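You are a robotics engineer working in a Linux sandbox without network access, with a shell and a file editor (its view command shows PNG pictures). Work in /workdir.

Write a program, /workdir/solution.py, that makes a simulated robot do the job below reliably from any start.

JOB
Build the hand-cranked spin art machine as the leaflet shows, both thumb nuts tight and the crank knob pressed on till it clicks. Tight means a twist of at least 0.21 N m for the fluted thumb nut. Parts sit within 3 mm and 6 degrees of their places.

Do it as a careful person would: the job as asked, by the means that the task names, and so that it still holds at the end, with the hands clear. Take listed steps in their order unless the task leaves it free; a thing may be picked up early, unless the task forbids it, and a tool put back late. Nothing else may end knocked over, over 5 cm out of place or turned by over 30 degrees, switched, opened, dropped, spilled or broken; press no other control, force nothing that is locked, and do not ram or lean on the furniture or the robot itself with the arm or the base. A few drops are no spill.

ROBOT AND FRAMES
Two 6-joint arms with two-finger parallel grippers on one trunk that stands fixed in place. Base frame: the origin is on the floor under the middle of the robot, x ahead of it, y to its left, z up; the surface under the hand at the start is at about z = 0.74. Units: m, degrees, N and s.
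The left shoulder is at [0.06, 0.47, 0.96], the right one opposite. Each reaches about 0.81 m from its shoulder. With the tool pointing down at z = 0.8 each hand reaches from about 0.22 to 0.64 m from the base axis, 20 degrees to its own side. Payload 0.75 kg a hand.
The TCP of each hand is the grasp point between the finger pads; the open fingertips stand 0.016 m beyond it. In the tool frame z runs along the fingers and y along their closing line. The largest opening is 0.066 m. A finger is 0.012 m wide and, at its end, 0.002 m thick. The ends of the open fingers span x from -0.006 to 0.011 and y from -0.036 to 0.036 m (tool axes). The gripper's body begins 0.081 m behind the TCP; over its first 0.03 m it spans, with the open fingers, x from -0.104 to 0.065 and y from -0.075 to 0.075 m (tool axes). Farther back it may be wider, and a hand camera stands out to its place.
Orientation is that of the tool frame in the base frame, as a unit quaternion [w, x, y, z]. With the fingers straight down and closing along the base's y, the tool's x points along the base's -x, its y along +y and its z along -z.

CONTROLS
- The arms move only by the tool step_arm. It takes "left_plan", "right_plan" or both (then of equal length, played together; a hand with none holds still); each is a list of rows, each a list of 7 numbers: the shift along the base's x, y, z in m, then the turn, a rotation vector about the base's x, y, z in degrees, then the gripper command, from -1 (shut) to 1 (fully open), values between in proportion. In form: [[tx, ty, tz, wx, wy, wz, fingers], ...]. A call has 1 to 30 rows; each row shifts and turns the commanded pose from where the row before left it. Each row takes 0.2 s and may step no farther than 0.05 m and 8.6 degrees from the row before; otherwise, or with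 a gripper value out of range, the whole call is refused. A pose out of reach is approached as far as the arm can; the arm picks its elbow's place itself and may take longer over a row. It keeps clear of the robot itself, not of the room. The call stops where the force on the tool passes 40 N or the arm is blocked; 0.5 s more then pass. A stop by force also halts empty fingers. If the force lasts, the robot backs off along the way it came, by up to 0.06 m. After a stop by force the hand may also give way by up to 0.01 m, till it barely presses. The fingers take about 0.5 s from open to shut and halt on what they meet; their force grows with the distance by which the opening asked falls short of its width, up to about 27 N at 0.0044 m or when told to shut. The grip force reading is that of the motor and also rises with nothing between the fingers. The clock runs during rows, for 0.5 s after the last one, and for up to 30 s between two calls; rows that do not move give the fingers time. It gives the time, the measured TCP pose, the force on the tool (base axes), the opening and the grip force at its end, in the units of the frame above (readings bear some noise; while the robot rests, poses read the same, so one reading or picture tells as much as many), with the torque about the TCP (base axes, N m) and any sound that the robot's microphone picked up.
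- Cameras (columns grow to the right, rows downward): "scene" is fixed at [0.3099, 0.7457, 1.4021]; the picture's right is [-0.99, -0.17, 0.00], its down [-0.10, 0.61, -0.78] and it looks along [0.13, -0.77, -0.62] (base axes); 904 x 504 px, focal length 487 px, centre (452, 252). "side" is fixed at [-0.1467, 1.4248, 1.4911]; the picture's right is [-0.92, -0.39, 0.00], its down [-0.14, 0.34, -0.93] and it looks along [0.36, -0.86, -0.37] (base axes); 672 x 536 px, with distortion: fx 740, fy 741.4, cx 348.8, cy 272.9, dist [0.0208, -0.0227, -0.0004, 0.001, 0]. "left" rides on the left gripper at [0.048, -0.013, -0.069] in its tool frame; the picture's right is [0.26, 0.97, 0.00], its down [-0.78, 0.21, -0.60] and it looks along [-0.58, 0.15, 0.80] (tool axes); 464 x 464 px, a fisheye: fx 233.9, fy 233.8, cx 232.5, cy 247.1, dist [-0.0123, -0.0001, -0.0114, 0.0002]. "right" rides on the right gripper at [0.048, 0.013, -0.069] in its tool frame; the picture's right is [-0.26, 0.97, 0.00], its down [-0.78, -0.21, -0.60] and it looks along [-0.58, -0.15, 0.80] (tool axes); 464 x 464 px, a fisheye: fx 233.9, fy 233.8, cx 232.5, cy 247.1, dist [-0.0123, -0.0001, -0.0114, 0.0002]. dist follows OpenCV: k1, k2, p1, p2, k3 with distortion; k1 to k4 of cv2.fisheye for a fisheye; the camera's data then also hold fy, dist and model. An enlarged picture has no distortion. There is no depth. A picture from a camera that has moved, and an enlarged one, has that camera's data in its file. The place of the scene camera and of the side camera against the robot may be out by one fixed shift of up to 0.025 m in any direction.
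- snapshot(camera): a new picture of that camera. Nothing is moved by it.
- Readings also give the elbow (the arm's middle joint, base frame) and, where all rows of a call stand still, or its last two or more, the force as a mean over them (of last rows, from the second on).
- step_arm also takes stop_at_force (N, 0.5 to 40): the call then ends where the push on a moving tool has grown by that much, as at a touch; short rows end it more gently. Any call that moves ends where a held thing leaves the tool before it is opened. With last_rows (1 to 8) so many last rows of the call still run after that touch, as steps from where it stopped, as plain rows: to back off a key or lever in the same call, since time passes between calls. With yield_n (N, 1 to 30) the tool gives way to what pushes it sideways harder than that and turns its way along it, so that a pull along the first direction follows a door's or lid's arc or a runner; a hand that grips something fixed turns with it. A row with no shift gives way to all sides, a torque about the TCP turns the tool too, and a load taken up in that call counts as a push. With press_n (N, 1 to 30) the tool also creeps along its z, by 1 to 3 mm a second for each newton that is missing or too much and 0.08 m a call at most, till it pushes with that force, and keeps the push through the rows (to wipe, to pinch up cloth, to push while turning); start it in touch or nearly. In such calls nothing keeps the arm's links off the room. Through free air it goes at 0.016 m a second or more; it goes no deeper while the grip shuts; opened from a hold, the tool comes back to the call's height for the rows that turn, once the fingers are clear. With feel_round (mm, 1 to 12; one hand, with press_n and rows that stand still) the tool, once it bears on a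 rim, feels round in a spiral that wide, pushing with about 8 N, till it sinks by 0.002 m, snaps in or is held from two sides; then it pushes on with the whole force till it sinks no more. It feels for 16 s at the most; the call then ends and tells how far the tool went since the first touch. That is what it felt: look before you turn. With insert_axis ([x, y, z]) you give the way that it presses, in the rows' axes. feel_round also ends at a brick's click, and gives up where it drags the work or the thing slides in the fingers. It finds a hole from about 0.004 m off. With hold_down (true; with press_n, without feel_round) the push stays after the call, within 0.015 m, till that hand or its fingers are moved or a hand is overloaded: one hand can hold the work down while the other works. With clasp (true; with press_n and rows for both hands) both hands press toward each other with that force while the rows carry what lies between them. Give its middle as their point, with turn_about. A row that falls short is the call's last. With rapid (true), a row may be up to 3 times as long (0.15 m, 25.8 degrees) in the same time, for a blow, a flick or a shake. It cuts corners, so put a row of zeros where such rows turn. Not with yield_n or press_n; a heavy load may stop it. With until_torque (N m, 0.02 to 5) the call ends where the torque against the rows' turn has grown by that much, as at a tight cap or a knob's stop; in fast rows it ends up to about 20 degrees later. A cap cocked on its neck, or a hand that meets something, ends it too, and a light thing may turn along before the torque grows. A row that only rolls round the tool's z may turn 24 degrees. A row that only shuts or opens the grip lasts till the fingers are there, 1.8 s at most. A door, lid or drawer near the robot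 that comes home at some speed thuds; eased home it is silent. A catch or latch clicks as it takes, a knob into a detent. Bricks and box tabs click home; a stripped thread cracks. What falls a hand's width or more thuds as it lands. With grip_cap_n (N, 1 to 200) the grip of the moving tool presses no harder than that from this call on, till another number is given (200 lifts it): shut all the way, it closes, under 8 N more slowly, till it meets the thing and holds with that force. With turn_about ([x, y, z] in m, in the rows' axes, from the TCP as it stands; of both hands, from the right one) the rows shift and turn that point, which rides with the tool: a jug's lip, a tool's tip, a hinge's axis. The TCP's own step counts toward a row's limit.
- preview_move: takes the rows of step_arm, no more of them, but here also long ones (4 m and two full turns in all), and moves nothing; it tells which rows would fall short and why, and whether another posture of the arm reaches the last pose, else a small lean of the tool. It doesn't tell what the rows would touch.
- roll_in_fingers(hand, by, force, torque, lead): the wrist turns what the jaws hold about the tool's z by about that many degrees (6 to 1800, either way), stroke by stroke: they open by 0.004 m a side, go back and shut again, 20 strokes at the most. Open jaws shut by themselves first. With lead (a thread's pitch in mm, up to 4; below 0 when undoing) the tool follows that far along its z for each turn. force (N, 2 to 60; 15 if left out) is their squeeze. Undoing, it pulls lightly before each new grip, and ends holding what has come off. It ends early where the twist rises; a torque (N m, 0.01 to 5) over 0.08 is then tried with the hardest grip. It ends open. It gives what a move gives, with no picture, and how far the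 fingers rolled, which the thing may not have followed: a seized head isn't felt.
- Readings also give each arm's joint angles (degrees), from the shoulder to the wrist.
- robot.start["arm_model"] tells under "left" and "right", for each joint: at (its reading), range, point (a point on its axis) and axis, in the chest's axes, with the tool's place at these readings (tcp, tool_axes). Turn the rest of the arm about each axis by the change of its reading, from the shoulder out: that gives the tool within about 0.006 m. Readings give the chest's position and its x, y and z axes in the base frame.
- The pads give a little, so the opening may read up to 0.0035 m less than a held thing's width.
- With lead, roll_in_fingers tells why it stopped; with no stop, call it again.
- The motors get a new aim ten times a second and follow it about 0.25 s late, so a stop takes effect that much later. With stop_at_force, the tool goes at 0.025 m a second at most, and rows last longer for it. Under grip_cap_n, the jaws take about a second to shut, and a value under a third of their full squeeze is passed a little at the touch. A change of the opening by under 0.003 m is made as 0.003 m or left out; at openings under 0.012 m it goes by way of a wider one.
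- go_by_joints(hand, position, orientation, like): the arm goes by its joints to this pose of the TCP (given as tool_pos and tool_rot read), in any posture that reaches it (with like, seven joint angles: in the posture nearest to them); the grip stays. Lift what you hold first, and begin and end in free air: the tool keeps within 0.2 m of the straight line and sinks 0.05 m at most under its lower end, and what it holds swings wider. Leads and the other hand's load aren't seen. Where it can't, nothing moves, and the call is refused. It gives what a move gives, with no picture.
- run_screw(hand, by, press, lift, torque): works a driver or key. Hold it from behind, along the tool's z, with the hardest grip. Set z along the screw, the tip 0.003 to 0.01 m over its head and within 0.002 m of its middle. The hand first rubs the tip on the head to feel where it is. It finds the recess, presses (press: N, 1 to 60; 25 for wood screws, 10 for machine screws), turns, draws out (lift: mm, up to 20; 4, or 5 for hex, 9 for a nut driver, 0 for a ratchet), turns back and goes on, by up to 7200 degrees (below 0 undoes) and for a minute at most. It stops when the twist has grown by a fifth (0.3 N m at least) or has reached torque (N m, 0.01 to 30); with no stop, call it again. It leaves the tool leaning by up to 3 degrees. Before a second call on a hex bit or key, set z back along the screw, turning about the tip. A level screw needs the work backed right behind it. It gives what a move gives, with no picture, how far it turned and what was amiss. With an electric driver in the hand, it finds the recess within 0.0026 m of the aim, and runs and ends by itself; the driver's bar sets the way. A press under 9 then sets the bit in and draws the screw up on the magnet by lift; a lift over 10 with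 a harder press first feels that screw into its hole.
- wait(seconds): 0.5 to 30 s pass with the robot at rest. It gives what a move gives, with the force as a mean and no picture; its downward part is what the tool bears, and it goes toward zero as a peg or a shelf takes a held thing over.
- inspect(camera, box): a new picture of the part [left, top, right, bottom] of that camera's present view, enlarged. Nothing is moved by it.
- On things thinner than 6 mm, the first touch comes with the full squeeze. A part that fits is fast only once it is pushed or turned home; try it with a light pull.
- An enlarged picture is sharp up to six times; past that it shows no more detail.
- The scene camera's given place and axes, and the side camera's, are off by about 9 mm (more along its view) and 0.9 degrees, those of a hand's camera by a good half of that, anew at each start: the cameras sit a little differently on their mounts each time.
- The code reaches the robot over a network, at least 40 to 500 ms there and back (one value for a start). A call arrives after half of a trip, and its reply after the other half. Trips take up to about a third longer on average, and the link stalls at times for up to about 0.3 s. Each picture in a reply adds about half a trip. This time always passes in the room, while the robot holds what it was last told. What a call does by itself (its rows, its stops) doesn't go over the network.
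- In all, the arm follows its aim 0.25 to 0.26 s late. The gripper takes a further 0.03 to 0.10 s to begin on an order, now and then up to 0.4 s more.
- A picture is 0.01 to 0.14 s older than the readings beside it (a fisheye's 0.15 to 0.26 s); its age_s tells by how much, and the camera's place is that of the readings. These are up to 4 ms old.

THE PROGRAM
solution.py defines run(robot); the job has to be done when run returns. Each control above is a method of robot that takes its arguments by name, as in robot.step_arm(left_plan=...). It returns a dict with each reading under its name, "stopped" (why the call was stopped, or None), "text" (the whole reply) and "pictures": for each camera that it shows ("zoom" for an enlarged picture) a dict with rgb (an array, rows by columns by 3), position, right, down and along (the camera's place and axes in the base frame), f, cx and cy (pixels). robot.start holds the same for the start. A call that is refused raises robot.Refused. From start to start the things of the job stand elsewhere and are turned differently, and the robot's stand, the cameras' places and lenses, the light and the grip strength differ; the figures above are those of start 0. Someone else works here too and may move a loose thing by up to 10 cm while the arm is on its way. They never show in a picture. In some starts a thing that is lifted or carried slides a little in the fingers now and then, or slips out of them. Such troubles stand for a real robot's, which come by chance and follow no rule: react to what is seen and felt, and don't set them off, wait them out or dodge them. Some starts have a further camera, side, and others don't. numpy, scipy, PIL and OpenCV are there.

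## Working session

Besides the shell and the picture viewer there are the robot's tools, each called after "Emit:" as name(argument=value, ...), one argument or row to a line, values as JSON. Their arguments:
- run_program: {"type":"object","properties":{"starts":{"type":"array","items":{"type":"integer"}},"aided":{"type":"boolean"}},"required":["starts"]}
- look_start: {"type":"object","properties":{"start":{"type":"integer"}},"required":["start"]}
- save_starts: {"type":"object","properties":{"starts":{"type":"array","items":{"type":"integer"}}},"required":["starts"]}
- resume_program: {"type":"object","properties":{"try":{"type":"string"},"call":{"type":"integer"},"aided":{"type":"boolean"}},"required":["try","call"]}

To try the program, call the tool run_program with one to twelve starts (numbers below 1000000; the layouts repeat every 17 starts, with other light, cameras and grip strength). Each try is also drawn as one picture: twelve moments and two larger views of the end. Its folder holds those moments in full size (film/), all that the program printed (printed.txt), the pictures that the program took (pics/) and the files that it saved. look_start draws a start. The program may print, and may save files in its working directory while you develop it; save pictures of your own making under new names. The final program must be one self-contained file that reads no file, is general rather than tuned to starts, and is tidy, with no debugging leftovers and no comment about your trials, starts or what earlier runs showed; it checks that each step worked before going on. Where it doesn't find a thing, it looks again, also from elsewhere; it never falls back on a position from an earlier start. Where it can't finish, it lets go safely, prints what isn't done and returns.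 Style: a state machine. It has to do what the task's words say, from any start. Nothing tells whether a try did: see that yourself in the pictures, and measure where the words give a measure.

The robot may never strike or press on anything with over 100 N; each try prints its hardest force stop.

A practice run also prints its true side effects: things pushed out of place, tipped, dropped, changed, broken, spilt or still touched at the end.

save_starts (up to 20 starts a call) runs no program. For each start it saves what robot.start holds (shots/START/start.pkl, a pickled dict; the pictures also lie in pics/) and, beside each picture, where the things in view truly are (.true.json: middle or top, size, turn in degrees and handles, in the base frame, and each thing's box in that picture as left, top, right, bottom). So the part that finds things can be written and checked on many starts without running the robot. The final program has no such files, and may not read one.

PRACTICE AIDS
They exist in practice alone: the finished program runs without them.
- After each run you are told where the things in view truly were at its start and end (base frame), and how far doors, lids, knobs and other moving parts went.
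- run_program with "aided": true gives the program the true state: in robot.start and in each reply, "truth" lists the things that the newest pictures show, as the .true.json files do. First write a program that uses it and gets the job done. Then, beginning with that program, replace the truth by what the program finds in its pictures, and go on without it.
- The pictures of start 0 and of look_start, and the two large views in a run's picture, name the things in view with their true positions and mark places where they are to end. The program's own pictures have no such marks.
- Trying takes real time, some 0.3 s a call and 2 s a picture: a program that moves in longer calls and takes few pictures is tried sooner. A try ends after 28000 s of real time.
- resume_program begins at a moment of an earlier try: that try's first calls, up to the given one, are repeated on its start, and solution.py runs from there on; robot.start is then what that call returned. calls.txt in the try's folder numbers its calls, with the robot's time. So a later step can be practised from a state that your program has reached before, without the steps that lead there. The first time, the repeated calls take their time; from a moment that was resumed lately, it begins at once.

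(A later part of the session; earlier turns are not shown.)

```bash
cd /workdir; ls; ls src dev; wc -l src/*.py; for s in 0 7 10 12 16 20; do echo == $s; cat runs/010_start$s/log.txt; ls -la runs/010_start$s; done
```

```text
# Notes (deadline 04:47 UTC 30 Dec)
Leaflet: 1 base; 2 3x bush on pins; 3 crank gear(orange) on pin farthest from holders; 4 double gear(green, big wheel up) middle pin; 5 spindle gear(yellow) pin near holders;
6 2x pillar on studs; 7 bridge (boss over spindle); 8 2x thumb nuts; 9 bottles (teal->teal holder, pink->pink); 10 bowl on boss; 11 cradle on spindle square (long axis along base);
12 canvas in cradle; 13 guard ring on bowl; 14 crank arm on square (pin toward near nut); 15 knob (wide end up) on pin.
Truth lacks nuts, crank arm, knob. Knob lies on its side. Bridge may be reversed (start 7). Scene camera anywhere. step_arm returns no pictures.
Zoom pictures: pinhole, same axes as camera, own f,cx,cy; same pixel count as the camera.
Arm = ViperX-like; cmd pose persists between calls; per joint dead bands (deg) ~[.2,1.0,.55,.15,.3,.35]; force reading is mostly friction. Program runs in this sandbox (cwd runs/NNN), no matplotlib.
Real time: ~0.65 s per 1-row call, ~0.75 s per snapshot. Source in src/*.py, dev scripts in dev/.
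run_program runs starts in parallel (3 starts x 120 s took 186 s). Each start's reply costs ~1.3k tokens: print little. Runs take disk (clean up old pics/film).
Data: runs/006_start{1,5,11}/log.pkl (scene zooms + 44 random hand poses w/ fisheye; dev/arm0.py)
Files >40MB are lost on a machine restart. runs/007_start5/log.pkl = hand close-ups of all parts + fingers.
dev
pics
runs
shots
solution.py
src
start0
dev:
CAM.pkl
H1.pkl
H11.pkl
H5.pkl
W.pkl
W0.pkl
__pycache__
arm0.py
bundle.py
kin_test.py
kin_test2.py
leaf.png
leaf.py
m.png
o1
o11
o5
params.json
params0.json
pshapes.py
t1.py
t10.py
t11.py
t12.py
t13.py
t14.py
t15.py
t16.py
t17.py
t18.py
t19.py
t2.py
t20.py
t21.py
t22.py
t3.py
t4.py
t5.py
t6.py
t7.py
t8.py
t9.out
t9.py
viz.py
w.py

src:
__pycache__
a_geom.py
b_kin.py
c_solids.py
d_parts.py
e_vision.py
f_belief.py
g_arm.py
   85 src/a_geom.py
   54 src/b_kin.py
  175 src/c_solids.py
  114 src/d_parts.py
  272 src/e_vision.py
   61 src/f_belief.py
  220 src/g_arm.py
  981 total
== 0
force: [-1.1, -1.5, -1.7]
right_moment: [0.16, 0.01, 0.03]
right_opening: 0.066
right_grip_force: 0.1
right_joint angles: [50.5, 9.1, 0.0, 72.5, -0.2, 99.3, 50.2]
right_elbow: [0.1269, -0.388, 1.247]
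chest position: [-0.0, 0.0002, 0.96]
chest axes: [[1.0, 0.0, 0.0], [0.0, 1.0, 0.0], [0.0, 0.0, 1.0]] [ 0.01  0.92  0.45 -0.    0.    0.06]
go left [-0.35 -0.22 -0.14  0.01  0.01 -0.35]
ht_force: [4.2, 4.5, 4.1]
right_moment: [-0.23, 0.1, 0.02]
right_opening: 0.066
right_grip_force: 0.0
right_joint angles: [50.5, 9.1, 0.0, 72.4, -0.2, 99.3, 50.2]
right_elbow: [0.1269, -0.388, 1.247]
chest position: [-0.0, 0.0002, 0.96]
chest axes: [[1.0, 0.0, 0.0], [0.0, 1.0, 0.0], [0.0, 0.0, 1.0]] [ 0.02  0.82  0.39 -0.18  0.03 -0.  ]
go right [-0.02 -0.35 -0.08  0.06  0.15 -0.31]
go left [ 0.3   0.1  -0.07  0.05  0.28  0.19]
mount True
go left [ 0.05 -0.02 -0.08  0.19  0.17  0.19]
go left [-0.12 -0.73  0.61 -0.1  -0.51 -0.06]
go left [-0.12  0.44 -0.09 -0.01  0.   -0.35]
go left [ 0.28 -0.79  1.3  -0.05 -0.68  0.53]
fine [3.86 3.35 0.74 0.69 0.69 0.72 1.86] rest [-0.02 -0.68  2.04] down [ 0.39 -1.43  7.66]
fine [0.7  1.94 4.22 1.85 3.85 2.06 1.36] rest [-0.71  0.86 -8.48] down [0.56 0.06 4.38]
fine [2.23 6.47 4.36 8.68 1.37 1.4  2.28] rest [ 0.69 -1.19  3.74] down [ 0.73 -0.86  8.53]
fine [2.69 7.94 2.89 7.42 6.62 0.78 6.74] rest [ 0.54 -0.4   4.35] down [-0.13  0.98 -8.09]
fine [1.91 7.43 4.38 2.42 5.71 1.75 7.83] rest [ 0.96 -2.18  6.59] down [ 0.85 -1.1   0.85]
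fine [12.85 24.16 17.2  27.73 20.14 34.11 23.69] rest [ 19.14 -22.25  39.38] down [ 11.74 -13.73  20.38]
[[-0.06  3.86 -5.64 -0.23  5.06 -0.94]
 [ 0.16  6.05 -4.29  0.05  5.46 -0.3 ]]
go left [ 0.54  4.03 -4.75 -0.22  5.16 -0.52]
go right [ 0.13  0.1   0.2  -0.12 -0.16  0.11]
mount True
go right [-0.11  0.15 -0.38 -0.09  0.41  0.26]
go right [-0.03  0.12  0.66 -0.26 -0.49  0.28]
go right [-0.05 -0.08 -0.13  0.02 -0.08 -0.31]
go right [ 0.05  0.11 -0.24  0.01  0.35 -0.24]
fine [0.43 0.68 0.78 0.39] rest [-0.09 -0.16  0.41] down [-1.04 -0.73 -1.56]
fine [1.24 0.73 0.77 0.63 0.4  0.55 0.8 ] rest [-0.48  0.57 -0.11] down [-0.7   0.57 -2.1 ]
fine [0.88 0.89 0.67 0.62 0.63 0.67 0.7 ] rest [ 0.18 -0.03  0.25] down [-0.78 -1.05 -1.67]
fine [1.18 0.59 1.27 0.51 0.59 0.38] rest [-0.18  0.13 -0.1 ] down [-0.2   0.08 -0.53]
fine [1.46 1.53 0.72 1.02 1.   0.9  0.73] rest [ 0.38  0.09 -0.77] down [0.4  0.93 0.87]
fine [0.91 0.94 1.04 0.79 1.64 1.28 0.72] rest [-1.77 -0.83  0.09] down [ 0.9  -0.12  0.83]
[[-0.24 -0.9  -0.37 -0.11 -0.28 -0.02]
 [ 0.13  0.67  0.57  0.21  0.08  0.26]]
go right [ 0.04 -0.48 -0.01 -0.19 -0.16  0.37]
total 16456
drwxr-xr-x  4 agent agent     4096 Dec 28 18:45 .
drwxr-xr-x 23 agent agent     4096 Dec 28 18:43 ..
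-rw-r--r--  1 agent agent     3201 Jan  1  1970 calls.txt
drwxr-xr-x  2 agent agent     4096 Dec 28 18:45 film
-rw-r--r--  1 agent agent  1305451 Jan  1  1970 film.png
-rw-r--r--  1 agent agent     2600 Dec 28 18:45 log.txt
drwxr-xr-x  2 agent agent     4096 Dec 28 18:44 pics
-rw-r--r--  1 agent agent        0 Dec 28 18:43 printed.txt
-rw-r--r--  1 agent agent     2095 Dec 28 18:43 solution.py
-rw-r--r--  1 agent agent 15514181 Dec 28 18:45 survey.pkl
== 7
ce: [7.4, 11.5, 6.1]
right_moment: [-0.24, 0.24, 0.03]
right_opening: 0.0659
right_grip_force: 0.0
right_joint angles: [55.8, 35.8, 0.0, 43.8, 0.2, 101.5, 55.5]
right_elbow: [0.186, -0.285, 1.1689]
chest position: [-0.0, 0.0001, 0.9599]
chest axes: [[1.0, 0.0, 0.0], [0.0, 1.0, 0.0], [0.0, 0.0, 1.0]] [-0.02  0.76  0.45 -0.02 -0.03 -0.01]
go left [ 0.32 -0.6   0.07 -0.    0.12  0.07]
rce: [0.5, 1.5, -0.6]
right_moment: [0.05, 0.01, 0.01]
right_opening: 0.0659
right_grip_force: 0.1
right_joint angles: [55.8, 35.8, 0.0, 43.9, 0.2, 101.4, 55.5]
right_elbow: [0.186, -0.285, 1.1689]
chest position: [-0.0, 0.0001, 0.9599]
chest axes: [[1.0, 0.0, 0.0], [0.0, 1.0, 0.0], [0.0, 0.0, 1.0]] [ 0.    1.08  0.53  0.   -0.08 -0.  ]
go right [ 0.21 -0.57 -0.31  0.09  0.42  0.07]
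go left [ 0.1   0.52  0.28 -0.09 -0.36  0.01]
mount True
go left [-0.2  -0.47  0.53 -0.18 -0.33  0.05]
go left [-0.14  0.89 -0.91  0.1   0.55 -0.09]
go left [-0.5  -0.2   0.13  0.07 -0.19 -0.73]
go left [ 0.11  0.11 -0.34  0.15  0.27  0.4 ]
fine [1.81 0.91 1.95 1.32 0.99 0.88 0.87] rest [-0.78 -1.33  0.94] down [ 1.17 -1.7   3.05]
fine [1.44 1.12 0.84 0.79 0.53 0.54 0.5 ] rest [0.34 0.18 0.5 ] down [ 1.17 -0.65  0.96]
fine [1.11 1.   0.69 0.56 0.48 0.31] rest [0.22 0.07 0.26] down [ 1.8  -1.62  2.03]
fine [1.34 0.82 0.77 0.67 1.47 0.64 0.67] rest [-0.08  0.6  -0.13] down [-0.72 -0.22 -0.98]
fine [0.6  0.99 1.2  1.22 1.34 0.83 0.77] rest [0.36 0.14 0.23] down [0.53 0.11 0.19]
fine [1.66 0.62 0.62 0.65 1.28 0.71 0.53] rest [ 0.09 -0.24  0.04] down [ 0.18 -0.15  0.22]
[[-0.02 -0.74 -0.4  -0.37 -0.1   0.17]
 [ 0.29  0.48  0.35  0.04  0.17  0.63]]
go left [-0.14 -0.05  0.   -0.1  -0.43 -0.14]
go right [ 0.15  0.17  0.56 -0.1  -0.53  0.15]
mount True
go right [-0.32  0.09 -0.22  0.19  0.38 -0.33]
go right [-0.15  0.4   0.08 -0.02 -0.13  0.04]
go right [-0.12 -0.29  0.06 -0.07 -0.09 -0.22]
go right [ 0.04  0.04 -0.15  0.12 -0.16 -0.02]
fine [0.53 0.57 0.54 0.74 1.05 1.6  0.25] rest [ 0.01 -0.29  0.11] down [0.65 0.61 0.9 ]
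fine [2.43 0.45 0.97 0.68 0.71 0.86 1.63] rest [ 0.02  0.38 -1.22] down [-0.69 -1.51 -1.72]
fine [1.22 1.38 0.62 0.94 0.91 0.69 0.65] rest [ 0.16 -0.26  0.51] down [ 0.    0.38 -1.41]
fine [0.75 2.05 0.86 0.8  0.86 0.96 1.18] rest [ 0.24  0.1  -0.71] down [-1.1   0.16 -0.04]
fine [1.14 0.89 1.72 0.92 1.14 0.75 0.68] rest [0.35 1.29 0.59] down [0.25 0.73 1.95]
fine [1.23 2.35 0.53 0.66 0.74 1.85 1.09] rest [-0.14  0.56  1.37] down [0.43 1.12 0.37]
[[-0.09 -0.99 -0.74 -0.22 -0.09 -0.01]
 [ 0.19  0.74  0.27  0.05  0.27  0.26]]
go right [ 0.04 -0.25 -0.12 -0.04 -0.28 -0.06]
total 16456
drwxr-xr-x  4 agent agent     4096 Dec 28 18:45 .
drwxr-xr-x 23 agent agent     4096 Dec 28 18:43 ..
-rw-r--r--  1 agent agent     3264 Jan  1  1970 calls.txt
drwxr-xr-x  2 agent agent     4096 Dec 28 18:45 film
-rw-r--r--  1 agent agent  1304933 Jan  1  1970 film.png
-rw-r--r--  1 agent agent     2584 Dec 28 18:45 log.txt
drwxr-xr-x  2 agent agent     4096 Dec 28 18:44 pics
-rw-r--r--  1 agent agent        0 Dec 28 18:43 printed.txt
-rw-r--r--  1 agent agent     2095 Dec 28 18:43 solution.py
-rw-r--r--  1 agent agent 15514181 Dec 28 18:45 survey.pkl
== 10
: [5.7, 6.9, 3.4]
right_moment: [-0.3, 0.13, 0.02]
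right_opening: 0.066
right_grip_force: 0.0
right_joint angles: [52.5, 19.4, 0.0, 78.0, 0.0, 83.5, 52.3]
right_elbow: [0.1551, -0.3462, 1.2229]
chest position: [-0.0001, -0.0001, 0.9599]
chest axes: [[1.0, 0.0, 0.0], [0.0, 1.0, 0.0], [0.0, 0.0, 1.0]] [ 0.    0.78  0.45 -0.   -0.   -0.  ]
go left [ 0.61 -0.12 -0.18  0.08  0.19  0.58]
.5, -0.4, -1.3]
right_moment: [0.17, -0.18, -0.04]
right_opening: 0.066
right_grip_force: 0.1
right_joint angles: [52.5, 19.4, 0.0, 78.1, 0.0, 83.4, 52.3]
right_elbow: [0.1551, -0.3462, 1.2229]
chest position: [-0.0001, -0.0001, 0.9599]
chest axes: [[1.0, 0.0, 0.0], [0.0, 1.0, 0.0], [0.0, 0.0, 1.0]] [ 0.02  0.91  0.54 -0.03 -0.18  0.01]
go right [-0.17 -0.48  0.18  0.13  0.06 -0.11]
go left [-0.35  0.3  -0.06  0.02 -0.1  -0.19]
mount True
go left [-0.25 -1.    1.56  0.04 -0.65 -0.11]
go left [-0.17  0.21  0.35 -0.1   0.21 -0.11]
go left [ 0.05 -0.09 -0.35 -0.05  0.03  0.16]
go left [-0.05  0.67 -0.7   0.11  0.05 -0.21]
fine [1.98 1.65 0.92 0.99 2.05 1.24 0.74] rest [0.25 1.36 0.88] down [2.86 0.25 1.3 ]
fine [1.29 1.07 1.73 2.   1.72 0.66 0.62] rest [-0.13  0.89 -1.57] down [ 0.69  1.83 -1.61]
fine [1.96 0.86 0.96 1.16 1.33 1.23 1.08] rest [ 0.36 -0.07  0.12] down [0.2  0.64 1.94]
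fine [1.64 0.6  0.55 0.59 0.74 0.7  0.81] rest [-0.7   0.41 -0.47] down [ 0.64 -0.83  2.47]
fine [2.46 0.97 0.83 0.82 0.89 0.71 0.91] rest [-0.13 -0.07 -0.03] down [-0.24 -1.13  1.24]
fine [2.87 1.37 0.93 1.77 1.67 0.97 0.9 ] rest [0.5  0.24 0.19] down [ 0.09  1.76 -3.17]
[[-0.   -1.28 -0.27 -0.23 -0.41 -0.28]
 [ 0.23  0.47  0.56  0.15  0.03  0.01]]
go left [ 0.64 -0.75 -0.03 -0.02 -0.25  0.27]
go right [ 0.22  0.47 -0.08 -0.03  0.03 -0.1 ]
mount True
go right [-0.16 -0.18 -0.02  0.2   0.12 -0.  ]
go right [ 0.08  0.22  0.17 -0.21 -0.17  0.04]
go right [ 0.05 -0.12 -0.34  0.12 -0.02 -0.34]
go right [ 0.11  0.02  0.16 -0.14  0.19  0.47]
fine [1.58 0.95 0.63 0.56 0.72 0.68 0.62] rest [ 0.08  0.01 -0.86] down [1.06 1.21 2.21]
fine [1.28 1.75 0.72 0.57 1.1  1.06 0.64] rest [-0.6  -0.02 -1.73] down [-0.57  0.89  0.6 ]
fine [1.03 0.79 1.33 0.84 0.72 0.46 0.35] rest [ 0.02 -0.01 -0.55] down [ 0.52 -0.57  0.22]
fine [1.51 1.4  1.01 1.18 1.18 1.1  1.37] rest [ 0.43 -0.86 -0.95] down [ 0.12 -1.08  1.21]
fine [1.12 1.13 0.84 0.82 1.74 0.44 0.67] rest [ 0.39 -0.39 -0.04] down [ 0.12 -0.75  0.22]
fine [0.97 0.47 0.92 0.85 0.99 0.67 0.49] rest [-0.31  0.4   0.21] down [-0.51  0.93  0.6 ]
[[-0.3  -0.84 -0.45 -0.26 -0.44 -0.03]
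 [ 0.06  0.67  0.41  0.12 -0.06  0.26]]
go right [-0.11 -0.43  0.08  0.18 -0.17  0.18]
total 16420
drwxr-xr-x  4 agent agent     4096 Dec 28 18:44 .
drwxr-xr-x 23 agent agent     4096 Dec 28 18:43 ..
-rw-r--r--  1 agent agent     3289 Jan  1  1970 calls.txt
drwxr-xr-x  2 agent agent     4096 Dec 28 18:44 film
-rw-r--r--  1 agent agent  1266840 Jan  1  1970 film.png
-rw-r--r--  1 agent agent     2598 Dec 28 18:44 log.txt
drwxr-xr-x  2 agent agent     4096 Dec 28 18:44 pics
-rw-r--r--  1 agent agent        0 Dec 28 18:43 printed.txt
-rw-r--r--  1 agent agent     2095 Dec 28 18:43 solution.py
-rw-r--r--  1 agent agent 15514181 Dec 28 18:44 survey.pkl
== 12
3.2, -6.0, -4.0]
right_moment: [0.27, -0.04, 0.01]
right_opening: 0.0661
right_grip_force: 0.1
right_joint angles: [61.0, 19.6, 0.0, 60.4, -0.1, 101.0, 60.7]
right_elbow: [0.1358, -0.333, 1.223]
chest position: [-0.0001, 0.0002, 0.9599]
chest axes: [[1.0, 0.0, 0.0], [0.0, 1.0, 0.0], [0.0, 0.0, 1.0]] [-0.    0.81  0.45  0.03  0.1  -0.  ]
go left [ 0.2  -0.39  0.12 -0.05 -0.05  0.28]
 [2.3, 4.8, 2.4]
right_moment: [-0.17, 0.22, 0.02]
right_opening: 0.0661
right_grip_force: 0.0
right_joint angles: [61.0, 19.6, 0.0, 60.4, -0.1, 100.9, 60.7]
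right_elbow: [0.1358, -0.333, 1.223]
chest position: [-0.0001, 0.0002, 0.9599]
chest axes: [[1.0, 0.0, 0.0], [0.0, 1.0, 0.0], [0.0, 0.0, 1.0]] [-0.01  0.92  0.44 -0.    0.01 -0.01]
go right [-0.38 -0.33  0.09  0.11 -0.22 -0.32]
go left [ 0.12  0.09  0.19  0.01 -0.11 -0.11]
mount True
go left [-0.49  0.34 -0.52  0.19  0.31 -0.33]
go left [ 0.05  0.25  0.36 -0.22 -0.47 -0.03]
go left [ 0.38 -0.17 -0.06 -0.1  -0.39  0.29]
go left [-0.15 -0.19  0.24  0.15  0.01 -0.11]
fine [1.34 0.53 1.29 0.7  0.66 1.12 0.62] rest [-0.25  0.12 -0.34] down [ 0.33 -1.2   0.87]
fine [1.62 0.83 1.22 0.81 1.32 0.63 0.55] rest [-0.06  0.07 -0.97] down [0.87 0.41 0.75]
fine [0.63 1.   0.59 0.73 1.18 1.16 0.67] rest [-0.52  0.75  2.42] down [-0.21  1.35  0.65]
fine [0.89 0.72 0.58 0.63 0.7  0.82 0.75] rest [-0.75 -0.58 -0.25] down [-0.33  1.79 -1.48]
fine [3.47 1.13 1.5  1.85 1.54 1.11 1.25] rest [-0.1   1.4  -0.31] down [-0.23  0.1  -1.57]
fine [0.83 1.31 0.65 0.6  0.89 1.67 0.56] rest [-0.09 -0.28 -0.72] down [-0.04 -0.7   1.78]
[[-0.07 -0.79 -0.64 -0.33 -0.12 -0.03]
 [ 0.2   0.81  0.2   0.09  0.14  0.29]]
go left [-0.03 -0.28 -0.32 -0.04  0.28 -0.25]
go right [ 0.22  0.13  0.02 -0.14  0.18  0.09]
mount True
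go right [-0.04 -0.01  0.    0.23  0.13  0.27]
go right [-0.12  0.26  0.06  0.21 -0.19 -0.23]
go right [-0.47 -0.16 -0.33 -0.08  0.07 -0.35]
go right [ 0.58  0.4  -0.21 -0.07  0.17  0.58]
fine [1.13 1.31 0.78 0.52 0.58 0.74 0.64] rest [ 0.32 -0.39 -0.04] down [ 0.94 -0.03  0.2 ]
fine [1.75 1.15 0.93 0.71 0.79 0.49 0.53] rest [ 0.25  0.47 -0.46] down [0.96 1.4  0.27]
fine [1.41 1.67 0.85 0.8  0.84 0.85 0.89] rest [-0.4  -0.22 -0.93] down [-0.76 -0.9  -0.95]
fine [1.82 1.06 0.5  0.67 1.1  0.7  0.73] rest [ 1.03 -1.14  0.87] down [ 0.1   0.16 -1.49]
fine [1.37 1.54 1.21 1.08 0.67 0.63 0.57] rest [-0.23 -0.28 -0.31] down [1.03 1.11 1.27]
fine [1.6  0.76 1.42 0.81 0.7  0.62 0.57] rest [-0.14 -0.46 -0.23] down [ 0.66  0.31 -0.72]
[[-0.13 -0.88 -0.38 -0.32 -0.07  0.02]
 [ 0.09  0.76  0.17 -0.    0.2   0.42]]
go right [ 0.14 -0.64 -0.02 -0.09  0.01  0.26]
total 16396
drwxr-xr-x  4 agent agent     4096 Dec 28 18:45 .
drwxr-xr-x 23 agent agent     4096 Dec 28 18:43 ..
-rw-r--r--  1 agent agent     3323 Jan  1  1970 calls.txt
drwxr-xr-x  2 agent agent     4096 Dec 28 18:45 film
-rw-r--r--  1 agent agent  1242640 Jan  1  1970 film.png
-rw-r--r--  1 agent agent     2604 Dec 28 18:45 log.txt
drwxr-xr-x  2 agent agent     4096 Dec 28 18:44 pics
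-rw-r--r--  1 agent agent        0 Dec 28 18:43 printed.txt
-rw-r--r--  1 agent agent     2095 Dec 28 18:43 solution.py
-rw-r--r--  1 agent agent 15514181 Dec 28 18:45 survey.pkl
== 16
e: [-4.1, -5.7, -3.4]
right_moment: [0.24, -0.3, -0.01]
right_opening: 0.0659
right_grip_force: 0.0
right_joint angles: [54.2, 26.8, 0.0, 60.7, 0.0, 93.5, 53.9]
right_elbow: [0.17, -0.317, 1.2008]
chest position: [0.0001, -0.0001, 0.96]
chest axes: [[1.0, 0.0, 0.0], [0.0, 1.0, 0.0], [0.0, 0.0, 1.0]] [ 0.    0.8   0.45 -0.07 -0.    0.06]
go left [-0.25 -0.01 -0.33  0.09  0.04 -0.41]
orce: [2.1, 3.5, 1.2]
right_moment: [-0.25, 0.17, 0.03]
right_opening: 0.0659
right_grip_force: 0.1
right_joint angles: [54.2, 26.8, 0.0, 60.7, 0.0, 93.6, 53.9]
right_elbow: [0.17, -0.317, 1.2008]
chest position: [0.0001, -0.0001, 0.96]
chest axes: [[1.0, 0.0, 0.0], [0.0, 1.0, 0.0], [0.0, 0.0, 1.0]] [-0.    1.03  0.41  0.02  0.1   0.05]
go right [ 0.07 -0.25 -0.19 -0.09  0.09  0.06]
go left [ 0.14  0.34 -0.15  0.07  0.36  0.24]
mount True
go left [-0.04  0.07 -0.41  0.26  0.4  -0.02]
go left [ 0.07  0.03  0.87 -0.07 -0.48  0.03]
go left [ 0.11 -0.49  0.12 -0.04 -0.38  0.02]
go left [ 0.24  0.08  0.13 -0.36  0.15  0.41]
fine [1.32 1.05 0.75 0.59 0.33] rest [-0.12  0.17 -0.26] down [-1.62  0.89 -3.37]
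fine [1.32 1.   1.04 1.39 0.62 0.68 0.66] rest [ 0.1   0.19 -0.87] down [-0.93  0.95 -2.16]
fine [1.35 0.88 0.9  0.96 1.13 0.42 1.2 ] rest [-0.52  0.76 -0.06] down [ 0.01  0.36 -0.87]
fine [1.3  1.03 0.8  0.85 1.17 0.63 0.51] rest [-0.28  0.32  0.26] down [-0.56  0.85 -1.34]
fine [0.79 1.7  0.75 0.86 0.86 1.33 0.94] rest [-0.05 -0.28 -0.91] down [-0.15  0.38 -0.43]
fine [1.44 0.79 0.56 0.58 0.65 0.7  0.77] rest [-0.92  0.96  0.45] down [-0.69 -0.62 -0.27]
[[-0.18 -1.05 -0.24 -0.19 -0.5   0.04]
 [ 0.09  0.56  0.59  0.17 -0.14  0.33]]
go left [ 0.36 -0.53  0.18  0.01 -0.36  0.63]
go right [ 0.08  0.16 -0.2   0.09  0.44 -0.16]
mount True
go right [-0.21  0.26 -0.35  0.35  0.26 -0.4 ]
go right [-0.18  0.47 -0.1   0.08 -0.19 -0.13]
go right [ 0.06 -0.54  0.26 -0.   -0.23  0.16]
go right [ 0.24 -0.21  0.59 -0.38 -0.37  0.25]
fine [1.74 0.54 0.55 0.66 0.61 0.58 0.73] rest [-0.04  0.25 -0.77] down [ 0.45 -0.87 -0.68]
fine [2.58 0.52 1.33 0.85 0.97 1.45 0.46] rest [ 0.19  0.34 -0.34] down [0.67 0.53 0.52]
fine [1.61 1.24 0.9  0.37] rest [-0.14  0.08 -1.05] down [0.22 1.45 0.45]
fine [1.66 0.89 0.95 1.43 0.83 1.88 1.  ] rest [-0.7  -0.54 -0.63] down [-0.81  0.03  0.51]
fine [2.44 0.97 0.82 0.81 0.77 0.72 0.66] rest [-0.29 -0.3  -1.22] down [-0.21  0.27 -0.57]
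fine [0.84 0.96 0.52 0.4 ] rest [0.1  0.12 0.48] down [-0.48  0.09  0.41]
[[-0.13 -0.97 -0.58 -0.17 -0.26 -0.18]
 [ 0.16  0.81  0.25  0.06  0.    0.08]]
go right [-0.16 -0.75 -0.41  0.24 -0.06 -0.43]
total 16392
drwxr-xr-x  4 agent agent     4096 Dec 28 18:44 .
drwxr-xr-x 23 agent agent     4096 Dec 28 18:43 ..
-rw-r--r--  1 agent agent     3082 Jan  1  1970 calls.txt
drwxr-xr-x  2 agent agent     4096 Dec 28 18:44 film
-rw-r--r--  1 agent agent  1240710 Jan  1  1970 film.png
-rw-r--r--  1 agent agent     2564 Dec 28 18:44 log.txt
drwxr-xr-x  2 agent agent     4096 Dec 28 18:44 pics
-rw-r--r--  1 agent agent        0 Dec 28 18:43 printed.txt
-rw-r--r--  1 agent agent     2095 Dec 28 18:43 solution.py
-rw-r--r--  1 agent agent 15514181 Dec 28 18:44 survey.pkl
== 20
_force: [3.5, 5.6, 4.0]
right_moment: [-0.22, 0.23, 0.0]
right_opening: 0.066
right_grip_force: 0.0
right_joint angles: [55.2, 31.6, 0.0, 62.7, 0.0, 86.7, 54.8]
right_elbow: [0.179, -0.299, 1.1838]
chest position: [-0.0, 0.0001, 0.9598]
chest axes: [[1.0, 0.0, 0.0], [0.0, 1.0, 0.0], [0.0, 0.0, 1.0]] [-0.01  0.78  0.44  0.03  0.1  -0.  ]
go left [ 0.12 -0.55 -0.01 -0.    0.05  0.19]
e: [-0.6, -2.2, -2.3]
right_moment: [0.25, -0.04, -0.01]
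right_opening: 0.066
right_grip_force: 0.0
right_joint angles: [55.2, 31.6, 0.0, 62.8, 0.0, 86.6, 54.8]
right_elbow: [0.179, -0.299, 1.1838]
chest position: [-0.0, 0.0001, 0.9598]
chest axes: [[1.0, 0.0, 0.0], [0.0, 1.0, 0.0], [0.0, 0.0, 1.0]] [ 0.    1.06  0.54 -0.   -0.09  0.  ]
go right [-0.14 -0.59  0.13  0.29 -0.16 -0.47]
go left [ 0.08  0.53 -0.48 -0.09  0.22 -0.02]
mount True
go left [-0.25  0.09 -0.21  0.24  0.48 -0.54]
go left [-0.05  0.18  0.36 -0.02 -0.33  0.39]
go left [ 0.32 -0.13  0.15 -0.18 -0.48  0.23]
go left [-0.09 -0.25  0.46  0.13 -0.13 -0.02]
fine [0.74 0.56 0.37] rest [-0.41  0.1   0.02] down [-0.57  0.17 -2.2 ]
fine [2.74 0.96 0.6  0.84 0.74 0.57 0.94] rest [0.21 0.59 0.13] down [-2.35  0.93 -2.29]
fine [1.33 1.28 2.48 0.8  0.55 0.72 0.76] rest [-0.32  0.45 -0.63] down [-2.16  0.3  -1.61]
fine [1.94 1.1  1.41 0.81 1.01 1.1  0.9 ] rest [-0.4  -0.32 -1.32] down [ 0.09 -0.36  0.63]
fine [2.   1.18 1.23 0.9  0.8  1.18 0.8 ] rest [ 0.14  0.44 -0.77] down [ 0.22  0.94 -0.09]
fine [0.72 0.71 0.73 0.73 0.7  0.53 0.97] rest [ 0.16  0.41 -0.85] down [-1.14 -0.85 -2.88]
[[-0.18 -0.91 -0.07 -0.13 -0.58 -0.07]
 [ 0.05  0.71  0.75  0.02  0.01  0.26]]
go left [-0.05 -0.94  0.59 -0.02 -0.27 -0.26]
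go right [ 0.23  0.2  -0.04 -0.    0.16  0.11]
mount True
go right [-0.17  0.12 -0.19  0.09  0.22  0.09]
go right [-0.19 -0.13  0.41 -0.25 -0.27  0.14]
go right [ 0.28  0.01 -0.11  0.12  0.06  0.31]
go right [ 0.13  0.21 -0.34 -0.05  0.19 -0.06]
fine [1.18 1.14 2.19 0.35] rest [-0.58 -0.47 -0.21] down [-0.38 -0.43  0.37]
fine [1.95 1.71 0.54 0.35] rest [ 0.43  0.21 -0.09] down [1.42 1.64 2.61]
fine [1.71 1.16 1.41 0.94 0.93 0.87 1.36] rest [-0.57 -0.32 -2.13] down [-0.57  0.2  -0.07]
fine [1.66 0.47 0.64 0.77 0.65 1.3  0.89] rest [-0.28 -0.03 -1.33] down [-0.01 -0.5  -0.09]
fine [1.51 0.8  0.67 1.61 0.62 0.22] rest [ 0.05 -0.15 -0.35] down [-0.24  0.4  -1.2 ]
fine [0.62 0.43 0.37] rest [ 0.14 -0.34 -0.32] down [1.09 0.11 0.07]
[[-0.19 -0.85 -0.61  0.01 -0.27 -0.27]
 [ 0.12  0.85  0.09  0.41  0.12  0.22]]
go right [ 0.42 -0.57 -0.19  0.37 -0.26  0.69]
total 16472
drwxr-xr-x  4 agent agent     4096 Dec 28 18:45 .
drwxr-xr-x 23 agent agent     4096 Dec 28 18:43 ..
-rw-r--r--  1 agent agent     2909 Jan  1  1970 calls.txt
drwxr-xr-x  2 agent agent     4096 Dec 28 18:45 film
-rw-r--r--  1 agent agent  1322495 Jan  1  1970 film.png
-rw-r--r--  1 agent agent     2529 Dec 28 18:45 log.txt
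drwxr-xr-x  2 agent agent     4096 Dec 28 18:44 pics
-rw-r--r--  1 agent agent        0 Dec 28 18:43 printed.txt
-rw-r--r--  1 agent agent     2095 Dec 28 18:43 solution.py
-rw-r--r--  1 agent agent 15514181 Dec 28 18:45 survey.pkl
```

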